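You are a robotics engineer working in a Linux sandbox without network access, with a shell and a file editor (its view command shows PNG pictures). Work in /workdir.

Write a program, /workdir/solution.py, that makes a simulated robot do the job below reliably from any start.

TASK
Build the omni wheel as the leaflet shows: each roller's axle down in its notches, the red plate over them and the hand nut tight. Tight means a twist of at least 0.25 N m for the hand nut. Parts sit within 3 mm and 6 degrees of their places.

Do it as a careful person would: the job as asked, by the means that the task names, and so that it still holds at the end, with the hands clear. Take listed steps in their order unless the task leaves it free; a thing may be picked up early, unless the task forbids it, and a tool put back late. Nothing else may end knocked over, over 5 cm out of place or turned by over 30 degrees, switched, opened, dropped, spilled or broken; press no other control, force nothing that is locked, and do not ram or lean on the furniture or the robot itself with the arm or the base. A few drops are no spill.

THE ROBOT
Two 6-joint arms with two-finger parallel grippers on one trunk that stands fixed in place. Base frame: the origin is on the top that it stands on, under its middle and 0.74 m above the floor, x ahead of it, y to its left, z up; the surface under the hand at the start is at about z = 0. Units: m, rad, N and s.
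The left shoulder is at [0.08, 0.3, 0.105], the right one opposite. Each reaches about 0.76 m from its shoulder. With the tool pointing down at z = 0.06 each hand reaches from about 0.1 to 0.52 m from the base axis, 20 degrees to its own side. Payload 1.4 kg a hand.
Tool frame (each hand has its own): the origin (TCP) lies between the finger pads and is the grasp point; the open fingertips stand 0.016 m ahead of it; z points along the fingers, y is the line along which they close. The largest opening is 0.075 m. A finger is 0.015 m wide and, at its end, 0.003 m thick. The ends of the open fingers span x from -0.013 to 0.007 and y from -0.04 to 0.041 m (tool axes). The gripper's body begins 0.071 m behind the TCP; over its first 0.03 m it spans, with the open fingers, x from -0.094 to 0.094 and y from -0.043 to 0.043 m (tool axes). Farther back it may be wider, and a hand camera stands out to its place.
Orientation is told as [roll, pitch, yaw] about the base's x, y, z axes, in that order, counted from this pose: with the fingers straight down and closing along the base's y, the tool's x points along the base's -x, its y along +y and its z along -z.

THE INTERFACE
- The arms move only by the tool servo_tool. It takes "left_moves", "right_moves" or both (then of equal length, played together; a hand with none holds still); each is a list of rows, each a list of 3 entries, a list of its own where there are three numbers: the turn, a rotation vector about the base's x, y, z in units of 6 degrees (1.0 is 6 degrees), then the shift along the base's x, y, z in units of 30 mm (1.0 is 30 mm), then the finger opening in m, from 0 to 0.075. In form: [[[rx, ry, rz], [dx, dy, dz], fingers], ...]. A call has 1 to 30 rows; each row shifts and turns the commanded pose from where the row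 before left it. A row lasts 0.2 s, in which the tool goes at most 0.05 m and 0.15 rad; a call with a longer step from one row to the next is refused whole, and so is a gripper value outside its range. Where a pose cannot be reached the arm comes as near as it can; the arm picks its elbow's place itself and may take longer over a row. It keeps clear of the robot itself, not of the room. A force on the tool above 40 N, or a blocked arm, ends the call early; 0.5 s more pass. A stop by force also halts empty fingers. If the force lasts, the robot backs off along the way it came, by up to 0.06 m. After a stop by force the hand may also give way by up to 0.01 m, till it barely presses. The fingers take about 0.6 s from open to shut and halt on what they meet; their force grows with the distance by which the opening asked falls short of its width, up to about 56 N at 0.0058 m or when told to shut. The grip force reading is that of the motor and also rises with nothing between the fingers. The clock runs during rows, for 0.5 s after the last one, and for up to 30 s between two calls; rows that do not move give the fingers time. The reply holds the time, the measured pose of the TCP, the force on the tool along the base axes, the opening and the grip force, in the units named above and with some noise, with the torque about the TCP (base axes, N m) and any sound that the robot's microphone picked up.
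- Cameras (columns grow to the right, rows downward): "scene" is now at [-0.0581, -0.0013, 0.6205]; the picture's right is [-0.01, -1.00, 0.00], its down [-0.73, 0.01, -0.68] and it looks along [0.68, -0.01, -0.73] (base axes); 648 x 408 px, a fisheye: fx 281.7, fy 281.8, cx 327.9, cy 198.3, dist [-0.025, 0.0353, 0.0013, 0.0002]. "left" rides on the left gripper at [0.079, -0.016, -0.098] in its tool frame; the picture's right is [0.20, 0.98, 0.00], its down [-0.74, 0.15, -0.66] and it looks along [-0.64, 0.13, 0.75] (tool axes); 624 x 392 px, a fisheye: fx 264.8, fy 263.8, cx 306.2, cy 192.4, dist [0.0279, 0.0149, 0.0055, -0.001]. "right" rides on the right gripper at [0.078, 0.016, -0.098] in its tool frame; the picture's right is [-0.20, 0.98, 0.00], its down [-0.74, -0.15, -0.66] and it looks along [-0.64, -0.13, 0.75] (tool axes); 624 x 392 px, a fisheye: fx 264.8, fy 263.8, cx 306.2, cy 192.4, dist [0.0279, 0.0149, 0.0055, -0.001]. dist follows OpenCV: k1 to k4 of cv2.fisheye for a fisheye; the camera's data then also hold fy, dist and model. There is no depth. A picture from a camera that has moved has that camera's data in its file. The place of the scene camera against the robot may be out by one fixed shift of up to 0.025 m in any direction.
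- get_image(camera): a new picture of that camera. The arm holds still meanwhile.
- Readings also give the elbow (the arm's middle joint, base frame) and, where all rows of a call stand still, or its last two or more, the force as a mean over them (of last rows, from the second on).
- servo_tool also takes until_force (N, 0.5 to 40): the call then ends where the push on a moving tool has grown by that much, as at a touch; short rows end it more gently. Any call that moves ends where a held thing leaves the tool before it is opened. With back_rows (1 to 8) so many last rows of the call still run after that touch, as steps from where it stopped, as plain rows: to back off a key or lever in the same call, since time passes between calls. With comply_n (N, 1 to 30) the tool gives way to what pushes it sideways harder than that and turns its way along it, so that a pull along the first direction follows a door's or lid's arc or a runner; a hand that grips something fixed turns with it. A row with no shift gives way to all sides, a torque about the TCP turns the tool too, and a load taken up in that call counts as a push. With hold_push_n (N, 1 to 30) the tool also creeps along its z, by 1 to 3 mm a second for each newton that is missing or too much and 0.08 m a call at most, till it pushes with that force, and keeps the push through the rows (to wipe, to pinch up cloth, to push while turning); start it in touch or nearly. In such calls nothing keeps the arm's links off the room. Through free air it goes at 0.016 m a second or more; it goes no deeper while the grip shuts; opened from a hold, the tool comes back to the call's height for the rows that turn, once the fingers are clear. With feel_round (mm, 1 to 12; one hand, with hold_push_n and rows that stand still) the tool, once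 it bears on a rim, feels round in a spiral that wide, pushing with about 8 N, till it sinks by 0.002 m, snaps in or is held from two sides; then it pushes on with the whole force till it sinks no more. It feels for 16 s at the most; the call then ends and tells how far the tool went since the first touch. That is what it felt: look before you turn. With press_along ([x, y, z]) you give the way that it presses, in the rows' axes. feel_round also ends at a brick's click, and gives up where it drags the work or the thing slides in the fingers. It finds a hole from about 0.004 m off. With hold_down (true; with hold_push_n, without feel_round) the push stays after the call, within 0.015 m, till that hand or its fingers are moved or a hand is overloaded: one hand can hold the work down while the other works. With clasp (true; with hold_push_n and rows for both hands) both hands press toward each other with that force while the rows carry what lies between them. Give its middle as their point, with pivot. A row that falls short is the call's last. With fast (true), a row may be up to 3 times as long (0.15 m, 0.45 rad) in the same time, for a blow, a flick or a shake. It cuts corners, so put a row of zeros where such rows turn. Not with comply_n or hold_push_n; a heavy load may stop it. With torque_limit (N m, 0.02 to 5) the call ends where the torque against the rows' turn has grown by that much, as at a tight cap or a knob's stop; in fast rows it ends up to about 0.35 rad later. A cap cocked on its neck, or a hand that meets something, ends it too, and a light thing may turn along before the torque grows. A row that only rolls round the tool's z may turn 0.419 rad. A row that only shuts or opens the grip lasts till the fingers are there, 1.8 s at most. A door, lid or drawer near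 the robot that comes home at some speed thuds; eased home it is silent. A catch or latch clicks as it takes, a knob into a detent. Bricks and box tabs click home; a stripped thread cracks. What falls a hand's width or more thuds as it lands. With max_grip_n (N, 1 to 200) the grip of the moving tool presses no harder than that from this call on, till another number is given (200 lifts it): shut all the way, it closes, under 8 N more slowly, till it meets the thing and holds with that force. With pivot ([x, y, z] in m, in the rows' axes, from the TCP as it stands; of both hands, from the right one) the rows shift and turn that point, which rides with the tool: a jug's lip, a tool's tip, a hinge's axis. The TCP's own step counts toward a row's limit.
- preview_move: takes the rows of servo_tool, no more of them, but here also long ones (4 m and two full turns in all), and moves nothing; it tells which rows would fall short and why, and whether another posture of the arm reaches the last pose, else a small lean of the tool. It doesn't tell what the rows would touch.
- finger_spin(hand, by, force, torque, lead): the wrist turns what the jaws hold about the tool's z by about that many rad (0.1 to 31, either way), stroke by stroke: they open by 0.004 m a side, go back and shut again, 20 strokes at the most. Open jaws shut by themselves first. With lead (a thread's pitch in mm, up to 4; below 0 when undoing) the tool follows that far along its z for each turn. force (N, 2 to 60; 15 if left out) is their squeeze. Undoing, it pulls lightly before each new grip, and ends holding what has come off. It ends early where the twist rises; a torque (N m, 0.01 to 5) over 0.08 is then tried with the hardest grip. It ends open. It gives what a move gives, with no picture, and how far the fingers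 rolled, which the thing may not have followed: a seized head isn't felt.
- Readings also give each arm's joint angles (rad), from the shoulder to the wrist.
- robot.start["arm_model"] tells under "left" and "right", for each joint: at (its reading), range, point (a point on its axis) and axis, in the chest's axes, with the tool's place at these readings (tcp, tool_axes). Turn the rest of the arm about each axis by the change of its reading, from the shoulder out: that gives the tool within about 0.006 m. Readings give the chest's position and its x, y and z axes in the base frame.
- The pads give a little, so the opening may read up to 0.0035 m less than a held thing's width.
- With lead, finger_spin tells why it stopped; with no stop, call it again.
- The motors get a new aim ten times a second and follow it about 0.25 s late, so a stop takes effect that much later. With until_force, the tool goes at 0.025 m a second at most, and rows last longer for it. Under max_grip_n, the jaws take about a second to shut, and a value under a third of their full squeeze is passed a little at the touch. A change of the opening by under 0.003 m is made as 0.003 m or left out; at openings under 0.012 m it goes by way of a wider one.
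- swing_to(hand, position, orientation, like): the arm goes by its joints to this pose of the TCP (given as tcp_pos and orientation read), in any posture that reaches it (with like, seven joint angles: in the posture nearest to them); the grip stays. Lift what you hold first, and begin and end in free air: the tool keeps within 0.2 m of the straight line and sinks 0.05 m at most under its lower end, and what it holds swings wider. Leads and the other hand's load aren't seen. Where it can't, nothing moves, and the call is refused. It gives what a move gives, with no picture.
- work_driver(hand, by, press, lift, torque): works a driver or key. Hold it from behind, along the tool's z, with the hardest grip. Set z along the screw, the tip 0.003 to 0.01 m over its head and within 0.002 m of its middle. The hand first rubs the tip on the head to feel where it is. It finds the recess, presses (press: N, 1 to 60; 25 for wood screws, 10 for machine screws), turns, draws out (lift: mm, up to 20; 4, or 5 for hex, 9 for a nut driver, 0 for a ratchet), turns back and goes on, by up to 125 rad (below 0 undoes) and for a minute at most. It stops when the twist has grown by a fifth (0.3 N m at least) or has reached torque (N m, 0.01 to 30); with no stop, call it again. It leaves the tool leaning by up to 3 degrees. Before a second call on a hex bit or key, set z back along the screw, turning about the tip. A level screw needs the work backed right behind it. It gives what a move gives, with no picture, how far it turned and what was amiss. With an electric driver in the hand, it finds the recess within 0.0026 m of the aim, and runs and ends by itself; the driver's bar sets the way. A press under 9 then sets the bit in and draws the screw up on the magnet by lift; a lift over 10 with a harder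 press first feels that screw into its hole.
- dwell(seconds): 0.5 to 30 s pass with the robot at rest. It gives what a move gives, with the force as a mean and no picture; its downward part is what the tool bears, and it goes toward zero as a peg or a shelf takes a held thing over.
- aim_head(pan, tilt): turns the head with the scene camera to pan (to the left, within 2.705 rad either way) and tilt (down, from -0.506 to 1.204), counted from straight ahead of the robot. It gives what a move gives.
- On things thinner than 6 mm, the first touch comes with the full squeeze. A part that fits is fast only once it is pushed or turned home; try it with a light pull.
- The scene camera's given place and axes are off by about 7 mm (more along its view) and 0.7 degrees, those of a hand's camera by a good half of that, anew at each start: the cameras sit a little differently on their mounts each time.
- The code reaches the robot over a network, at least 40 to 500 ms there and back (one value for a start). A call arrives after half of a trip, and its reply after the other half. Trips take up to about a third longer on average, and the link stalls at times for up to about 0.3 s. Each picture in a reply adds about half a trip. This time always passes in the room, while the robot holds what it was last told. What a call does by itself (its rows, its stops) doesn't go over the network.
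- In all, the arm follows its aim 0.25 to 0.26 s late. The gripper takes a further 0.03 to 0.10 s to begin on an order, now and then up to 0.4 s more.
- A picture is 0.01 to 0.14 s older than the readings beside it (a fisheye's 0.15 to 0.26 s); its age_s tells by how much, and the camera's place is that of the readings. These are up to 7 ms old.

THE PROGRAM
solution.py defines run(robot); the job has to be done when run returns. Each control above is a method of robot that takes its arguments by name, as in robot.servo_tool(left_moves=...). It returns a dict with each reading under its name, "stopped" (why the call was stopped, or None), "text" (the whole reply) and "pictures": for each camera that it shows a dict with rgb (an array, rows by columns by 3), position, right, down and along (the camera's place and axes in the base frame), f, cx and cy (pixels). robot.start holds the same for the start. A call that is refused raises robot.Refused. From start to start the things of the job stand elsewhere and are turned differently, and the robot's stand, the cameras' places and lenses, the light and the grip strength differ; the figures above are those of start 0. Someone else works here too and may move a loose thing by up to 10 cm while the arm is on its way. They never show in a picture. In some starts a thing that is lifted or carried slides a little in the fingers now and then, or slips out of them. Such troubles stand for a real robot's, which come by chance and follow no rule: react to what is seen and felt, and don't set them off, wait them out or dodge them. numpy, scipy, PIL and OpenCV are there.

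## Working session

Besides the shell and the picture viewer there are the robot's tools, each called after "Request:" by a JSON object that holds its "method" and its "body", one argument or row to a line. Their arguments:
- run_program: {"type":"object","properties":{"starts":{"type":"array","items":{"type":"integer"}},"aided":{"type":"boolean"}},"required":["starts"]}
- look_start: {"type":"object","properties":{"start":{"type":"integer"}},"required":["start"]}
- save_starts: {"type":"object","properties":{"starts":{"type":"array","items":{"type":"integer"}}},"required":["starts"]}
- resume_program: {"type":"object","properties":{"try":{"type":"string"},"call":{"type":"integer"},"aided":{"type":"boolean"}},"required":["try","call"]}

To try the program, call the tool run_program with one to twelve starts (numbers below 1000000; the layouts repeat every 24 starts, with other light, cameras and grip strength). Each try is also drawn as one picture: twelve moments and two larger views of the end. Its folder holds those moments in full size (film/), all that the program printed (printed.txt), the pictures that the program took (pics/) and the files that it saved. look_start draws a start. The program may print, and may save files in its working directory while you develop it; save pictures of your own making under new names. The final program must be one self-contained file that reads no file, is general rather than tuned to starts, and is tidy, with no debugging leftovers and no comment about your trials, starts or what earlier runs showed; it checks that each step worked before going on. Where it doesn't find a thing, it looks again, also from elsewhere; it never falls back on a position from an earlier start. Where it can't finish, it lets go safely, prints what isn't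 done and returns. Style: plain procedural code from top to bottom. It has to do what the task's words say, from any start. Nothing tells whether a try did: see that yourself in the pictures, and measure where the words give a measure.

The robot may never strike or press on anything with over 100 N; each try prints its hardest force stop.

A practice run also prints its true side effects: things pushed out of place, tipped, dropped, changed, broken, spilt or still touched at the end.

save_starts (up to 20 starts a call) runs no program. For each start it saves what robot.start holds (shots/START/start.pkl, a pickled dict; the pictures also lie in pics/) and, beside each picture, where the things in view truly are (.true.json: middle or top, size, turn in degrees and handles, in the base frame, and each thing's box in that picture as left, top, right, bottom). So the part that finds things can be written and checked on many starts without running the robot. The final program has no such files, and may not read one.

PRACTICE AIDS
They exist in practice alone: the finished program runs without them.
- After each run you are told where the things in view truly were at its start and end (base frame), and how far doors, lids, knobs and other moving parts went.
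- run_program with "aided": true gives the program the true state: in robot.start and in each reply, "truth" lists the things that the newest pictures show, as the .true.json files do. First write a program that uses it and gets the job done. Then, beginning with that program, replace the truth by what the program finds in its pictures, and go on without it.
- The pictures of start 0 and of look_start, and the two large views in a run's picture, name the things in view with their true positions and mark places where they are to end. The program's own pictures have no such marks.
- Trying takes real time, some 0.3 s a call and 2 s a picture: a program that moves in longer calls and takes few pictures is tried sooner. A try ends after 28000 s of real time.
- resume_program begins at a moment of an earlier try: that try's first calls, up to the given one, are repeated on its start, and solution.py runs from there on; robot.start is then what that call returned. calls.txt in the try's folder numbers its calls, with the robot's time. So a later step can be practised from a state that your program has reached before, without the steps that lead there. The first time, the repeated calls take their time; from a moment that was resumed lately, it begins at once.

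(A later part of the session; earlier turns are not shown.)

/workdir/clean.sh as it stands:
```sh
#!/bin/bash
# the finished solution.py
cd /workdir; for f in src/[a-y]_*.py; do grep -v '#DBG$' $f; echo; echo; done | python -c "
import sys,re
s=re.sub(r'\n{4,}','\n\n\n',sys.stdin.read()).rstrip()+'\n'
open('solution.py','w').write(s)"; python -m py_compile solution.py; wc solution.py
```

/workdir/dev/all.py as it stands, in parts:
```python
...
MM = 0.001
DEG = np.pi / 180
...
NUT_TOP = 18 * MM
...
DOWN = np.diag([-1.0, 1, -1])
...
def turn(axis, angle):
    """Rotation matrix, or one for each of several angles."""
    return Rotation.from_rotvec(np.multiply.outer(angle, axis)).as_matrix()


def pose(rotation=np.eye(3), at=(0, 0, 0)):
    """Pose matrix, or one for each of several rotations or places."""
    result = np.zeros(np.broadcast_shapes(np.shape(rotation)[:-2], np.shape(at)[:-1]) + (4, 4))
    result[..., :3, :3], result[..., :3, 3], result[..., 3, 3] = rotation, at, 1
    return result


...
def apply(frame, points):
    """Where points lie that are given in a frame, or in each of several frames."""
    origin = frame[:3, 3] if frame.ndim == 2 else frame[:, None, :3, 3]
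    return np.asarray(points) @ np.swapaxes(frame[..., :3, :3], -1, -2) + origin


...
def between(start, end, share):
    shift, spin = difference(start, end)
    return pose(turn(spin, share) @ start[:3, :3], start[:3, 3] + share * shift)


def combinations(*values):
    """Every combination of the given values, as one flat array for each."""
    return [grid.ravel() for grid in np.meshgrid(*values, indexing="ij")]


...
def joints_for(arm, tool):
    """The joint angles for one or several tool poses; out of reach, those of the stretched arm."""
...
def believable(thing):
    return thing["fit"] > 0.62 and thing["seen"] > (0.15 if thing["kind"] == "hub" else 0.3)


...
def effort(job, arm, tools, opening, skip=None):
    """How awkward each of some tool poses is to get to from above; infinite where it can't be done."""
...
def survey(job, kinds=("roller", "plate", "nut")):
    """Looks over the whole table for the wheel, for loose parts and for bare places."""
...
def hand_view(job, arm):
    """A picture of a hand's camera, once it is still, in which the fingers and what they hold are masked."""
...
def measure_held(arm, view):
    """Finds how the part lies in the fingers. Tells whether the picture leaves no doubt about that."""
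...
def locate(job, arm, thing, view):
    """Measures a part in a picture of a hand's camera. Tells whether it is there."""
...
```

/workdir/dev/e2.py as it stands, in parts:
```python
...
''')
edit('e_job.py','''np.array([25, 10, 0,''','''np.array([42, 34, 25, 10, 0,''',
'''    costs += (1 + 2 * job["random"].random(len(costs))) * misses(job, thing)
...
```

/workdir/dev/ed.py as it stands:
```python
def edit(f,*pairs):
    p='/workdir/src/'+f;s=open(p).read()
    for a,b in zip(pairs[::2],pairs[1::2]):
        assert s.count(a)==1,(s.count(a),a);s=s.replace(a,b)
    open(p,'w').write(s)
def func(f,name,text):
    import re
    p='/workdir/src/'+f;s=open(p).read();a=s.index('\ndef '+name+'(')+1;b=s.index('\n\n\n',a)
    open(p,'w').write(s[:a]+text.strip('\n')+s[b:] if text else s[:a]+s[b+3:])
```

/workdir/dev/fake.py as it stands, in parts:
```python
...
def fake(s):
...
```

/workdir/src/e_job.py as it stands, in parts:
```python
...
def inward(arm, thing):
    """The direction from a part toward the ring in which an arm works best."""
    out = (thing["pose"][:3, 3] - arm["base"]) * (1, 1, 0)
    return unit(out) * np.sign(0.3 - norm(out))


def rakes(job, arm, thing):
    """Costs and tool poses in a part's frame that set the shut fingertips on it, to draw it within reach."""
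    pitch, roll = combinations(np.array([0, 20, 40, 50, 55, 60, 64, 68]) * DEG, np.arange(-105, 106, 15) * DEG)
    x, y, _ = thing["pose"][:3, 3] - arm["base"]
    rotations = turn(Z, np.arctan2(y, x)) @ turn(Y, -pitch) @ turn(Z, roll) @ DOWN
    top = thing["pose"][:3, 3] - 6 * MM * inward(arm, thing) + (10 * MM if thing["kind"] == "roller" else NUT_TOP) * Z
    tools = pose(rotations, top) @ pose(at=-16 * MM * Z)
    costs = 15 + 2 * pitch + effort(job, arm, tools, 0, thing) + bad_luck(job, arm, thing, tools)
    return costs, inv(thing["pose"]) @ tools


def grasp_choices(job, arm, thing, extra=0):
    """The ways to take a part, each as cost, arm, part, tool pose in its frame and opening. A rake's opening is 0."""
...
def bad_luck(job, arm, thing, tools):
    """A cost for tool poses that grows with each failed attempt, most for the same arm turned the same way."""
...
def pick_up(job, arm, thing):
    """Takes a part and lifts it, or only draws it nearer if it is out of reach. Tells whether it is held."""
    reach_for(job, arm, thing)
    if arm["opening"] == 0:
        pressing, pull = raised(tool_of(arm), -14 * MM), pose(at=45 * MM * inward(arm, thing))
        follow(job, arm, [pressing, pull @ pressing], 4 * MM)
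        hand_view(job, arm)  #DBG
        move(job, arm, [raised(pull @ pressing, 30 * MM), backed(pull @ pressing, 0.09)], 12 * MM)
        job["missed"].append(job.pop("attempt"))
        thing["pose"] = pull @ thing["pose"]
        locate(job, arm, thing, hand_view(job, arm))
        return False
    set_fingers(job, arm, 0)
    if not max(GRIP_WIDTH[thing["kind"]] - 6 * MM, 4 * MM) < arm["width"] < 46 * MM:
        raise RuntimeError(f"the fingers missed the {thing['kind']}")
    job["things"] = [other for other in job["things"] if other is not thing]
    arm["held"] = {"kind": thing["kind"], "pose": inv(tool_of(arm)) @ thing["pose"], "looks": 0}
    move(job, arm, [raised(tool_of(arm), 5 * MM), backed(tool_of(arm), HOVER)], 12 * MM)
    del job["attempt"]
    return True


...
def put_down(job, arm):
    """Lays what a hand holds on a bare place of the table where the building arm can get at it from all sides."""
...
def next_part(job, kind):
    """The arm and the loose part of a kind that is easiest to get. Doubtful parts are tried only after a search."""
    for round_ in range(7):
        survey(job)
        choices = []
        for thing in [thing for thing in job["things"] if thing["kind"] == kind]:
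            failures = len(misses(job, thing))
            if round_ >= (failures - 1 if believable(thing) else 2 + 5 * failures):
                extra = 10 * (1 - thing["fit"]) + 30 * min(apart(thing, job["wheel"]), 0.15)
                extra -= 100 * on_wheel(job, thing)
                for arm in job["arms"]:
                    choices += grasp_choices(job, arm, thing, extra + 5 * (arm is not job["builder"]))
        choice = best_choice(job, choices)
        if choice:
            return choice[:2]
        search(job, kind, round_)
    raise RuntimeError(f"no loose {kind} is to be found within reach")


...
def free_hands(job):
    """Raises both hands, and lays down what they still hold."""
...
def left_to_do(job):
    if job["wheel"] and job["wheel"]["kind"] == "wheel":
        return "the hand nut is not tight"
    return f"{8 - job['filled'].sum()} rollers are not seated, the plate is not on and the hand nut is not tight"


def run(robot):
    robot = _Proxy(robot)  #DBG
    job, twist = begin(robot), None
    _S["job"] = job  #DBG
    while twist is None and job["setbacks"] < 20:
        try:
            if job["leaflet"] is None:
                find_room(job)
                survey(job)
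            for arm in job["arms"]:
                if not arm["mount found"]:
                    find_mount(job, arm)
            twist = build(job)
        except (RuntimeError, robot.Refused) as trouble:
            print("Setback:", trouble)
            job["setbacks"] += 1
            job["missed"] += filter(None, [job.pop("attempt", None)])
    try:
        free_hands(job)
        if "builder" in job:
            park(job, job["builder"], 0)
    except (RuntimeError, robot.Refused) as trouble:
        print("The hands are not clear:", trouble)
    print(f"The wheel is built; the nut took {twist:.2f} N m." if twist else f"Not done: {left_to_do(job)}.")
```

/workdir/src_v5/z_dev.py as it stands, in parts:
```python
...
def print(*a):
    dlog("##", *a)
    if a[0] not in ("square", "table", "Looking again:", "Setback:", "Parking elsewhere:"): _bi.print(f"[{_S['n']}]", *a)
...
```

View /workdir/dev/m.png

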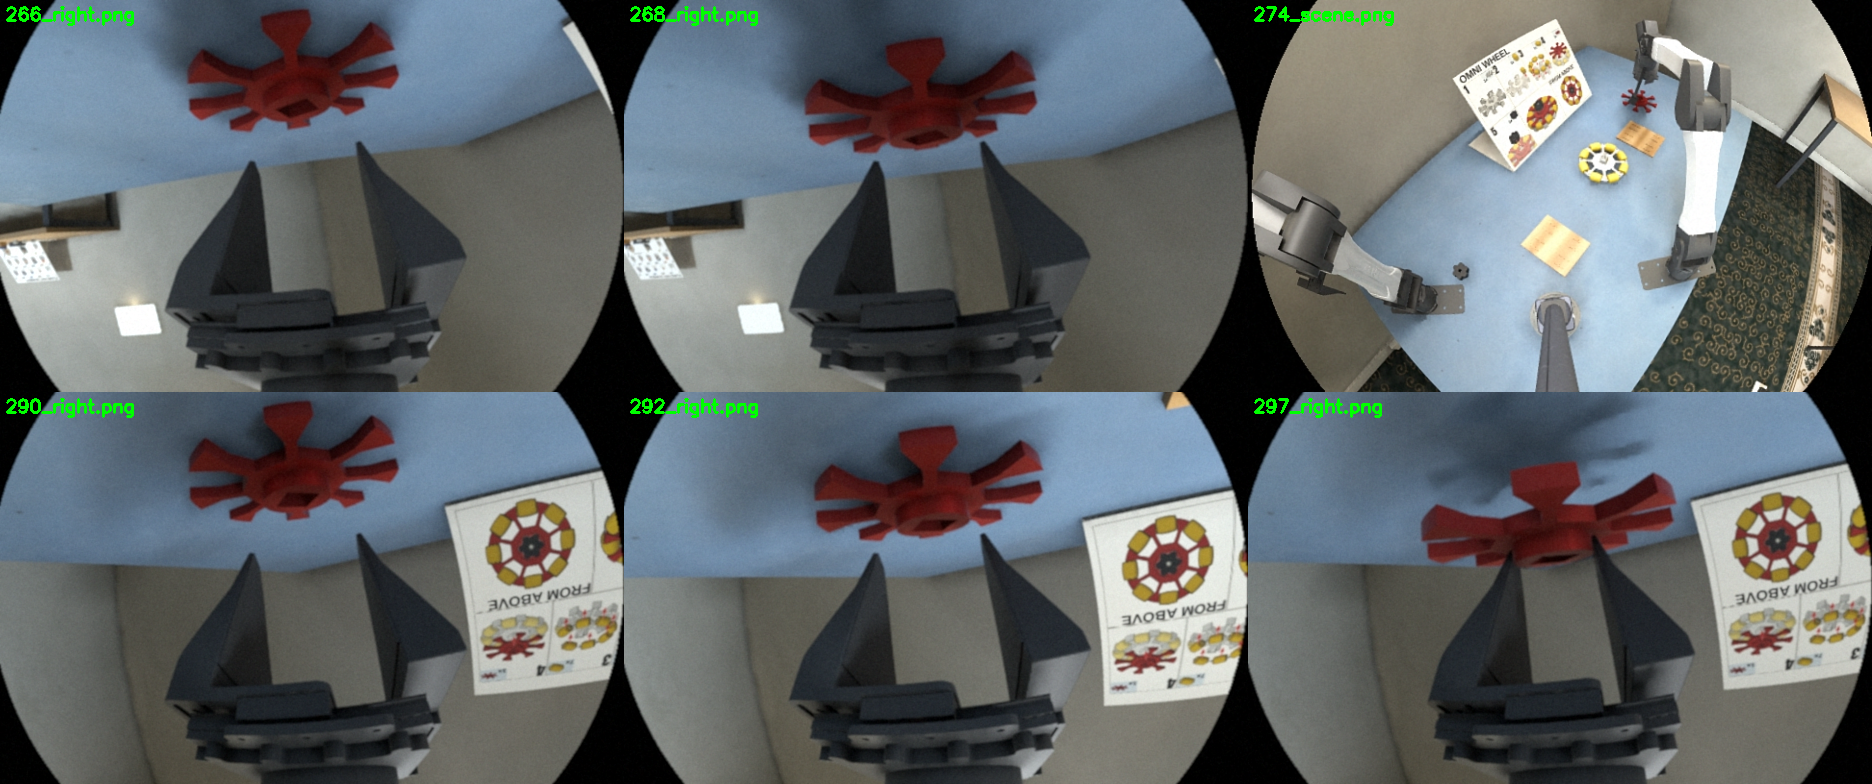

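```bash
cd /workdir/dev; python - <<'E'
from ed import *
func('e_job.py','rakes','''def rakes(job, arm, thing):
    """Costs and tool poses in a part's frame that hook the shut fingertips over it, to draw it within reach."""
    pitch, roll, beyond = combinations(np.array([0, 20, 40, 48, 52, 56, 60, 64, 68]) * DEG,
                                       np.arange(-105, 106, 15) * DEG, np.array([25, 18, 8]) * MM)
    x, y, _ = thing["pose"][:3, 3] - arm["base"]
    rotations = turn(Z, np.arctan2(y, x)) @ turn(Y, -pitch) @ turn(Z, roll) @ DOWN
    top = thing["pose"][:3, 3] + (10 * MM if thing["kind"] == "roller" else NUT_TOP) * Z
    tools = pose(rotations, top - np.outer(beyond, inward(arm, thing))) @ pose(at=-16 * MM * Z)
    costs = 25 + 8 * pitch + 6 * abs(np.sin(2 * roll)) - 500 * beyond
    return costs + effort(job, arm, tools, 0, thing) + bad_luck(job, arm, thing, tools), inv(thing["pose"]) @ tools
''')
edit('e_job.py','''pose(at=45 * MM * inward(arm, thing))''','''pose(at=60 * MM * inward(arm, thing))''',
'''        thing["pose"] = pull @ thing["pose"]
        locate(''','''        thing["pose"], arm["landmark"] = between(thing["pose"], pull @ thing["pose"], 0.6), pose()
        locate(''',
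'''(failures - 1 if believable(thing) else 2 + 5 * failures)''','''(min(failures - 1, 6) if believable(thing) else 2 + 5 * failures)''')
E
cat > t_far.py <<'E'
from fake import *
job=fake(5);arm=job['builder'];job['things']=[t for t in job['things'] if t['kind']!='roller']
for r in np.arange(.66,.775,.01):
    th=dict(kind='roller',pose=pose(turn(Z,13*DEG),arm['base']+turn(Z,-5*DEG)@X*r+.012*Z),fit=1,seen=1)
    c=grasp_choices(job,arm,th)
    if c:
        b=min(c,key=lambda c:c[0]);T=th['pose']@b[3];print(round(r,3),round(b[0],1),b[4],'pitch',round(np.arccos(-T[2,2])/DEG),'beyond',round((norm((apply(T,16*MM*Z)-arm['base'])[:2])-r)/MM),joints_for(arm,T)/DEG)
E
python t_far.py | head -20
cat > x_rake.py <<'E'
def seat_rollers(job, arm):
    for _ in range(8):
        survey(job)
        far = [t for t in job["things"] if t["kind"] == "roller" and believable(t) and norm(t["pose"][:3, 3] - arm["base"]) > 0.62 and t["pose"][1, 3] < -0.1]
        if not far: break
        thing = max(far, key=lambda t: norm(t["pose"][:3, 3] - arm["base"]))
        try:
            if pick_up(job, arm, thing):
                measure_held(arm, hand_view(job, arm)); put_down(job, arm); break
        except RuntimeError as e:
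            print("X", e); job["missed"] += filter(None, [job.pop("attempt", None)]); free_hands(job)
    raise SystemExit
E
cd ..; ./build.sh dev/x_rake.py
```

```text
0.66 4.0 0.038 pitch 50 beyond 3 [ -8.4  61.6 -42.3 -67.3  16.3  14.2]
0.67 5.4 0.038 pitch 51 beyond 4 [ -6.   61.4 -41.8 -69.8   8.3  19.8]
0.68 7.3 0.038 pitch 51 beyond 4 [ -6.   65.7 -50.1 -65.8   8.3  19.8]
0.69 20.7 0 pitch 56 beyond 25 [ -9.5  64.3 -38.2 -82.    3.7 -87.5]
0.7 21.3 0 pitch 60 beyond 25 [ -9.4  65.7 -37.4 -88.2   3.8 -87.8]
0.71 21.8 0 pitch 64 beyond 25 [ -9.4  67.7 -37.6 -94.    4.  -88.1]
0.72 22.4 0 pitch 68 beyond 25 [ -9.4  70.3 -39.  -99.2   4.  -88.4]
0.73 24.1 0 pitch 68 beyond 25 [ -9.3  74.1 -46.7 -95.3   4.  -88.4]
0.74 27.0 0 pitch 68 beyond 25 [ -9.2  79.3 -57.3 -89.9   3.9 -88.4]
0.75 33.1 0 pitch 68 beyond 8 [ -9.3  75.4 -49.4 -93.9   4.  -88.4]
```

```bash
cd /workdir/dev; python - <<'E'
from ed import *
edit('e_job.py','25 + 8 * pitch + 6','20 + 8 * pitch**3 + 6')
E
python t_far.py | head -20; cd ..; ./build.sh dev/x_rake.py
```

```text
0.66 4.0 0.038 pitch 50 beyond 3 [ -8.4  61.6 -42.3 -67.3  16.3  14.2]
0.67 5.4 0.038 pitch 51 beyond 4 [ -6.   61.4 -41.8 -69.8   8.3  19.8]
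0.68 7.3 0.038 pitch 51 beyond 4 [ -6.   65.7 -50.1 -65.8   8.3  19.8]
0.69 15.4 0 pitch 56 beyond 25 [ -9.5  64.3 -38.2 -82.    3.7 -87.5]
0.7 16.3 0 pitch 56 beyond 25 [ -9.4  68.1 -45.6 -78.4   3.6 -87.5]
0.71 17.9 0 pitch 60 beyond 25 [ -9.4  69.4 -44.7 -84.6   3.8 -87.8]
0.72 19.9 0 pitch 64 beyond 25 [ -9.3  71.4 -45.  -90.3   3.9 -88.1]
0.73 23.0 0 pitch 68 beyond 25 [ -9.3  74.1 -46.7 -95.3   4.  -88.4]
0.74 25.9 0 pitch 68 beyond 25 [ -9.2  79.3 -57.3 -89.9   3.9 -88.4]
0.75 32.0 0 pitch 68 beyond 8 [ -9.3  75.4 -49.4 -93.9   4.  -88.4]
```

Request:
{"method": "run_program", "body": {
  "starts": [101,5,29,53,17,41],
  "aided": true
}}

```text
start 101: the program ran to its end; ended at 120 s after 48 calls; force stops 0; side effects: none; picture: runs/032_start101/film.png
truly, at the start (base frame, m): omni wheel hub middle [0.308, -0.277, 0.026], turned -56.0 degrees; rubber roller middle [0.486, -0.203, 0.012], turned -168.0 degrees; rubber roller middle [0.379, -0.119, 0.012], turned -126.0 degrees; rubber roller middle [0.115, -0.02, 0.012], turned -169.0 degrees; rubber roller middle [0.393, -0.201, 0.012], turned -96.0 degrees; rubber roller middle [0.417, -0.434, 0.012], turned -106.0 degrees; rubber roller middle [0.585, -0.278, 0.012], turned -65.0 degrees; rubber roller middle [0.777, -0.349, 0.012], turned -167.0 degrees; rubber roller middle [0.521, -0.509, 0.012], turned -134.0 degrees; clamp plate middle [0.626, -0.596, 0.009], turned -49.0 degrees; hand nut middle [0.261, 0.122, 0.009], turned 161.0 degrees; roller rack middle [0.508, -0.361, 0.004], turned -45.0 degrees; leaflet middle [0.626, -0.05, 0.133], turned -37.0 degrees; roller rack middle [0.204, -0.057, 0.004], turned -45.0 degrees
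truly, at the end (base frame, m): omni wheel hub middle [0.308, -0.277, 0.026], turned -56.0 degrees; rubber roller middle [0.486, -0.203, 0.012], turned -168.0 degrees; rubber roller middle [0.379, -0.119, 0.012], turned -126.0 degrees; rubber roller middle [0.115, -0.02, 0.012], turned -169.0 degrees; rubber roller middle [0.393, -0.201, 0.012], turned -96.0 degrees; rubber roller middle [0.417, -0.434, 0.012], turned -106.0 degrees; rubber roller middle [0.585, -0.278, 0.012], turned -65.0 degrees; rubber roller middle [0.444, -0.285, 0.012], turned -1.0 degrees; clamp plate middle [0.626, -0.596, 0.009], turned -49.0 degrees; hand nut middle [0.261, 0.122, 0.009], turned 161.0 degrees; roller rack middle [0.508, -0.361, 0.004], turned -45.0 degrees; leaflet middle [0.626, -0.05, 0.133], turned -37.0 degrees; roller rack middle [0.204, -0.057, 0.004], turned -45.0 degrees

start 5: the program ran to its end; ended at 138 s after 60 calls; force stops 0; side effects: none; picture: runs/032_start5/film.png
truly, at the start (base frame, m): omni wheel hub middle [0.308, -0.277, 0.026], turned -56.0 degrees; rubber roller middle [0.486, -0.203, 0.012], turned -168.0 degrees; rubber roller middle [0.379, -0.119, 0.012], turned -126.0 degrees; rubber roller middle [0.115, -0.02, 0.012], turned -169.0 degrees; rubber roller middle [0.393, -0.201, 0.012], turned -96.0 degrees; rubber roller middle [0.417, -0.434, 0.012], turned -106.0 degrees; rubber roller middle [0.585, -0.278, 0.012], turned -65.0 degrees; rubber roller middle [0.777, -0.349, 0.012], turned -167.0 degrees; rubber roller middle [0.521, -0.509, 0.012], turned -134.0 degrees; clamp plate middle [0.626, -0.596, 0.009], turned -49.0 degrees; hand nut middle [0.261, 0.122, 0.009], turned 161.0 degrees; roller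 rack middle [0.508, -0.361, 0.004], turned -45.0 degrees; leaflet middle [0.626, -0.05, 0.133], turned -37.0 degrees; roller rack middle [0.204, -0.057, 0.004], turned -45.0 degrees
truly, at the end (base frame, m): omni wheel hub middle [0.308, -0.277, 0.026], turned -56.0 degrees; rubber roller middle [0.486, -0.203, 0.012], turned -168.0 degrees; rubber roller middle [0.379, -0.119, 0.012], turned -126.0 degrees; rubber roller middle [0.115, -0.02, 0.012], turned -169.0 degrees; rubber roller middle [0.393, -0.201, 0.012], turned -96.0 degrees; rubber roller middle [0.417, -0.434, 0.012], turned -106.0 degrees; rubber roller middle [0.585, -0.278, 0.012], turned -65.0 degrees; rubber roller middle [0.44, -0.285, 0.012], turned -61.0 degrees; rubber roller middle [0.521, -0.509, 0.012], turned -134.0 degrees; clamp plate middle [0.626, -0.596, 0.009], turned -49.0 degrees; hand nut middle [0.261, 0.122, 0.009], turned 161.0 degrees; roller rack middle [0.508, -0.361, 0.004], turned -45.0 degrees; leaflet middle [0.626, -0.05, 0.133], turned -37.0 degrees; roller rack middle [0.204, -0.057, 0.004], turned -45.0 degrees

start 29: the program ran to its end; ended at 150 s after 60 calls; force stops 0; side effects: none; picture: runs/032_start29/film.png
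truly, at the start (base frame, m): omni wheel hub middle [0.308, -0.277, 0.026], turned -56.0 degrees; rubber roller middle [0.486, -0.203, 0.012], turned -168.0 degrees; rubber roller middle [0.379, -0.119, 0.012], turned -126.0 degrees; rubber roller middle [0.115, -0.02, 0.012], turned -169.0 degrees; rubber roller middle [0.393, -0.201, 0.012], turned -96.0 degrees; rubber roller middle [0.417, -0.434, 0.012], turned -106.0 degrees; rubber roller middle [0.585, -0.278, 0.012], turned -65.0 degrees; rubber roller middle [0.777, -0.349, 0.012], turned -167.0 degrees; rubber roller middle [0.521, -0.509, 0.012], turned -134.0 degrees; clamp plate middle [0.626, -0.596, 0.009], turned -49.0 degrees; hand nut middle [0.261, 0.122, 0.009], turned 161.0 degrees; roller rack middle [0.508, -0.361, 0.004], turned -45.0 degrees; leaflet middle [0.626, -0.05, 0.133], turned -37.0 degrees; roller rack middle [0.204, -0.057, 0.004], turned -45.0 degrees
truly, at the end (base frame, m): omni wheel hub middle [0.308, -0.277, 0.026], turned -56.0 degrees; rubber roller middle [0.486, -0.203, 0.012], turned -168.0 degrees; rubber roller middle [0.379, -0.119, 0.012], turned -126.0 degrees; rubber roller middle [0.115, -0.02, 0.012], turned -169.0 degrees; rubber roller middle [0.393, -0.201, 0.012], turned -96.0 degrees; rubber roller middle [0.417, -0.434, 0.012], turned -106.0 degrees; rubber roller middle [0.585, -0.278, 0.012], turned -65.0 degrees; rubber roller middle [0.435, -0.286, 0.012], turned -121.0 degrees; rubber roller middle [0.521, -0.509, 0.012], turned -134.0 degrees; clamp plate middle [0.626, -0.596, 0.009], turned -49.0 degrees; hand nut middle [0.261, 0.122, 0.009], turned 161.0 degrees; roller rack middle [0.508, -0.361, 0.004], turned -45.0 degrees; roller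 rack middle [0.204, -0.057, 0.004], turned -45.0 degrees; leaflet middle [0.626, -0.05, 0.133], turned -37.0 degrees

start 53: the program ran to its end; ended at 108 s after 49 calls; force stops 0; side effects: none; picture: runs/032_start53/film.png
truly, at the start (base frame, m): omni wheel hub middle [0.308, -0.277, 0.026], turned -56.0 degrees; rubber roller middle [0.486, -0.203, 0.012], turned -168.0 degrees; rubber roller middle [0.379, -0.119, 0.012], turned -126.0 degrees; rubber roller middle [0.115, -0.02, 0.012], turned -169.0 degrees; rubber roller middle [0.393, -0.201, 0.012], turned -96.0 degrees; rubber roller middle [0.417, -0.434, 0.012], turned -106.0 degrees; rubber roller middle [0.585, -0.278, 0.012], turned -65.0 degrees; rubber roller middle [0.777, -0.349, 0.012], turned -167.0 degrees; rubber roller middle [0.521, -0.509, 0.012], turned -134.0 degrees; clamp plate middle [0.626, -0.596, 0.009], turned -49.0 degrees; hand nut middle [0.261, 0.122, 0.009], turned 161.0 degrees; roller rack middle [0.508, -0.361, 0.004], turned -45.0 degrees; leaflet middle [0.626, -0.05, 0.133], turned -37.0 degrees; roller rack middle [0.204, -0.057, 0.004], turned -45.0 degrees
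truly, at the end (base frame, m): omni wheel hub middle [0.308, -0.277, 0.026], turned -56.0 degrees; rubber roller middle [0.486, -0.203, 0.012], turned -168.0 degrees; rubber roller middle [0.379, -0.119, 0.012], turned -126.0 degrees; rubber roller middle [0.115, -0.02, 0.012], turned -169.0 degrees; rubber roller middle [0.393, -0.201, 0.012], turned -96.0 degrees; rubber roller middle [0.417, -0.434, 0.012], turned -106.0 degrees; rubber roller middle [0.585, -0.278, 0.012], turned -65.0 degrees; rubber roller middle [0.441, -0.283, 0.012], turned -61.0 degrees; hand nut middle [0.261, 0.122, 0.009], turned 161.0 degrees; roller rack middle [0.508, -0.361, 0.004], turned -45.0 degrees; leaflet middle [0.626, -0.05, 0.133], turned -37.0 degrees; roller rack middle [0.204, -0.057, 0.004], turned -45.0 degrees

start 17: the program ran to its end; ended at 113 s after 39 calls; force stops 0; side effects: none; picture: runs/032_start17/film.png
truly, at the start (base frame, m): omni wheel hub middle [0.315, -0.218, 0.026], turned -135.0 degrees; rubber roller middle [0.303, 0.021, 0.012], turned 145.0 degrees; rubber roller middle [0.345, -0.075, 0.012], turned -8.0 degrees; rubber roller middle [0.332, -0.355, 0.012], turned -142.0 degrees; rubber roller middle [0.406, -0.304, 0.012], turned -81.0 degrees; rubber roller middle [0.471, -0.243, 0.012], turned -130.0 degrees; rubber roller middle [0.564, -0.567, 0.012], turned -91.0 degrees; rubber roller middle [0.665, -0.632, 0.012], turned 57.0 degrees; rubber roller middle [0.679, -0.448, 0.012], turned -165.0 degrees; clamp plate middle [0.419, -0.601, 0.009], turned 67.0 degrees; hand nut middle [0.217, -0.31, 0.009], turned 91.0 degrees; leaflet middle [0.579, -0.092, 0.133], turned -49.0 degrees; roller rack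 middle [0.473, -0.397, 0.004], turned -45.0 degrees; roller rack middle [0.169, -0.093, 0.004], turned -45.0 degrees
truly, at the end (base frame, m): omni wheel hub middle [0.315, -0.218, 0.026], turned -135.0 degrees; rubber roller middle [0.303, 0.021, 0.012], turned 145.0 degrees; rubber roller middle [0.345, -0.075, 0.012], turned -8.0 degrees; rubber roller middle [0.332, -0.355, 0.012], turned -142.0 degrees; rubber roller middle [0.406, -0.304, 0.012], turned -81.0 degrees; rubber roller middle [0.471, -0.243, 0.012], turned -130.0 degrees; rubber roller middle [0.564, -0.567, 0.012], turned -91.0 degrees; rubber roller middle [0.384, -0.481, 0.012], turned 89.0 degrees; rubber roller middle [0.679, -0.448, 0.012], turned -165.0 degrees; clamp plate middle [0.419, -0.601, 0.009], turned 67.0 degrees; hand nut middle [0.217, -0.31, 0.009], turned 91.0 degrees; roller rack middle [0.473, -0.397, 0.004], turned -45.0 degrees; roller rack middle [0.169, -0.093, 0.004], turned -45.0 degrees; leaflet middle [0.579, -0.092, 0.133], turned -49.0 degrees

start 41: the program ran to its end; ended at 141 s after 54 calls; force stops 0; side effects: none; picture: runs/032_start41/film.png
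truly, at the start (base frame, m): omni wheel hub middle [0.315, -0.218, 0.026], turned -135.0 degrees; rubber roller middle [0.303, 0.021, 0.012], turned 145.0 degrees; rubber roller middle [0.345, -0.075, 0.012], turned -8.0 degrees; rubber roller middle [0.332, -0.355, 0.012], turned -142.0 degrees; rubber roller middle [0.406, -0.304, 0.012], turned -81.0 degrees; rubber roller middle [0.471, -0.243, 0.012], turned -130.0 degrees; rubber roller middle [0.564, -0.567, 0.012], turned -91.0 degrees; rubber roller middle [0.665, -0.632, 0.012], turned 57.0 degrees; rubber roller middle [0.679, -0.448, 0.012], turned -165.0 degrees; clamp plate middle [0.419, -0.601, 0.009], turned 67.0 degrees; hand nut middle [0.217, -0.31, 0.009], turned 91.0 degrees; leaflet middle [0.579, -0.092, 0.133], turned -49.0 degrees; roller rack middle [0.473, -0.397, 0.004], turned -45.0 degrees; roller rack middle [0.169, -0.093, 0.004], turned -45.0 degrees
truly, at the end (base frame, m): omni wheel hub middle [0.315, -0.218, 0.026], turned -135.0 degrees; rubber roller middle [0.303, 0.021, 0.012], turned 145.0 degrees; rubber roller middle [0.345, -0.075, 0.012], turned -8.0 degrees; rubber roller middle [0.332, -0.355, 0.012], turned -142.0 degrees; rubber roller middle [0.406, -0.304, 0.012], turned -81.0 degrees; rubber roller middle [0.471, -0.243, 0.012], turned -130.0 degrees; rubber roller middle [0.564, -0.567, 0.012], turned -91.0 degrees; rubber roller middle [0.379, -0.479, 0.012], turned 90.0 degrees; rubber roller middle [0.679, -0.448, 0.012], turned -165.0 degrees; clamp plate middle [0.419, -0.601, 0.009], turned 67.0 degrees; hand nut middle [0.217, -0.31, 0.009], turned 91.0 degrees; roller rack middle [0.473, -0.397, 0.004], turned -45.0 degrees; roller rack middle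 [0.169, -0.093, 0.004], turned -45.0 degrees; leaflet middle [0.579, -0.092, 0.133], turned -49.0 degrees
```

```bash
cd /workdir; for s in 101 5 29 53 17 41; do echo == $s; grep 'learn roller\|## X\|missing' runs/032_start$s/dbg.txt | sed 's/learn roller.*(\[/([/; s/  */ /g' | tr '\n' ' ' | cut -c1-600; echo; done; dev/L 032_start5 20 45 'lag\|survey\|seats\|learn\|grasp' 200 | head -20
```

```text
== 101
[23] ([0.777, -0.349, 0.012], -167.0, 3) [25] ([0.777, -0.349, 0.012], -167.0, 3) [33] ([0.739, -0.331, 0.012], -68.0, 110) [36] ([0.739, -0.331, 0.012], -68.0, 110) [38] ([0.739, -0.331, 0.012], -68.0, 110) 

== 5
[24] ([0.777, -0.349, 0.012], -167.0, 3) [26] ([0.777, -0.349, 0.012], -167.0, 3) [34] ([0.75, -0.326, 0.012], -81.0, 93) [37] ([0.75, -0.326, 0.012], -81.0, 93) [45] ([0.718, -0.327, 0.012], -92.0, 117) [48] ([0.718, -0.327, 0.012], -92.0, 117) [50] ([0.718, -0.327, 0.012], -92.0, 117) 

== 29
[24] ([0.777, -0.349, 0.012], -167.0, 3) [26] ([0.777, -0.349, 0.012], -167.0, 3) [34] ([0.755, -0.326, 0.012], -81.0, 77) [37] ([0.755, -0.326, 0.012], -81.0, 77) [45] ([0.724, -0.327, 0.012], -93.0, 135) [48] ([0.724, -0.327, 0.012], -93.0, 135) [50] ([0.724, -0.327, 0.012], -93.0, 135) 

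== 53
[23] ([0.777, -0.349, 0.012], -167.0, 3) [25] ([0.777, -0.349, 0.012], -167.0, 3) [34] ([0.748, -0.328, 0.012], -94.0, 99) [37] ([0.748, -0.328, 0.012], -94.0, 99) [39] ([0.748, -0.328, 0.012], -94.0, 99) 

== 17
[25] ([0.665, -0.632, 0.012], 57.0, 3) [27] ([0.665, -0.632, 0.012], 57.0, 3) [29] ([0.665, -0.632, 0.012], 57.0, 3) 

== 41
[26] ([0.665, -0.632, 0.012], 57.0, 3) [29] ([0.665, -0.632, 0.012], 57.0, 3) [37] ([0.641, -0.617, 0.012], 55.0, 135) [40] ([0.641, -0.617, 0.012], 55.0, 135) [42] ([0.641, -0.617, 0.012], 55.0, 135) [44] ([0.641, -0.617, 0.012], 55.0, 135) 

[20] > servo r 22 [ 4.4 22.2 -8.6] t 56.8 [ 250.9 -255.8 78.1] F [-1.4, -0.2, -0.5] Tz -0.03 w 0.075 
[21] room 0.5222613814531636 234.99999999999997
[23] > servo r 27 [515.6 -95. -14.7] t 66.3 [ 763.6 -349.6 65. ] F [-4.4, -0.1, 0.0] Tz -0.04 w 0.0 
[25] > servo r 4 [-3.5 -7.1 4.6] t 68.1 [ 762.2 -357.2 61.4] F [3.4, -0.3, -0.6] Tz -0.04 w 0.0 
[27] > servo r 8 [ 14. -2. -22.3] t 70.7 [ 776.9 -358.4 49.8] F [-13.5, 0.1, 0.6] Tz 0.04 w 0.0 
[28] > servo r 11 [ 11.4 -1.2 -19.3] t 73.5 [ 787.7 -360. 30.6] F [-5.7, -0.2, 0.9] Tz -0.05 w 0.0 
[30] > servo r 30 [-58.8 6.2 -11. ] t 80.4 [ 739.3 -356. 40.1] F [4.2, 0.0, 1.6] Tz 0.05 w 0.0 
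[31] > servo r 1 [0. 0. 0.] t 81.3 [ 739.3 -356. 40.1] F [4.1, 0.3, 1.5] Tz 0.03 w 0.0 
[33] > servo r 16 [-47.7 4.5 76.5] t 85.4 [ 682.7 -351.5 88.3] F [3.3, -0.3, -1.3] Tz 0.03 w 0.0 
[36] > servo r 6 [ 56.6 17.3 -18.2] t 90.1 [ 737.4 -335.5 77.7] F [4.7, -0.4, -0.4] Tz 0.02 w 0.0 
[38] > servo r 8 [ 13.8 0.6 -25.8] t 92.6 [ 752.9 -333.3 52.3] F [6.9, -0.8, 0.0] Tz 0.08 w 0.0 
[39] > servo r 10 [ 9.4 -0.8 -20.2] t 95.3 [ 760.1 -334. 31.4] F [-4.9, 0.3, 0.2] Tz 0.06 w 0.0 
[41] > servo r 30 [-59.4 2.8 -11.6] t 102.2 [ 710. -333.7 29.6] F [3.2, 0.4, 0.1] Tz 0.03 w 0.0 
[42] > servo r 1 [0. 0. 0.] t 103.0 [ 709.9 -333.7 29.6] F [3.0, 0.3, 2.4] Tz 0.0 w 0.0 
[44] > servo r 16 [-39.4 3.4 81.4] t 107.1 [ 664. -329.3 94.9] F [2.9, -0.6, -0.5] Tz 0.03 w 0.0 
```

```bash
cd /workdir/dev; python - <<'E'
from ed import *
edit('e_job.py','''f"{8 - job['filled'].sum()} rollers are not seated, the plate''','''f"{job['filled'].sum()} of 8 rollers are seated, the plate''',
'''        except (RuntimeError, robot.Refused) as trouble:
            print("Setback:"''','''        except (RuntimeError, np.linalg.LinAlgError, robot.Refused) as trouble:
            print("Setback:"''')
E
cd ..; cp -r src src_v6; ./clean.sh
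```

```text
 1580 10615 80446 solution.py
```

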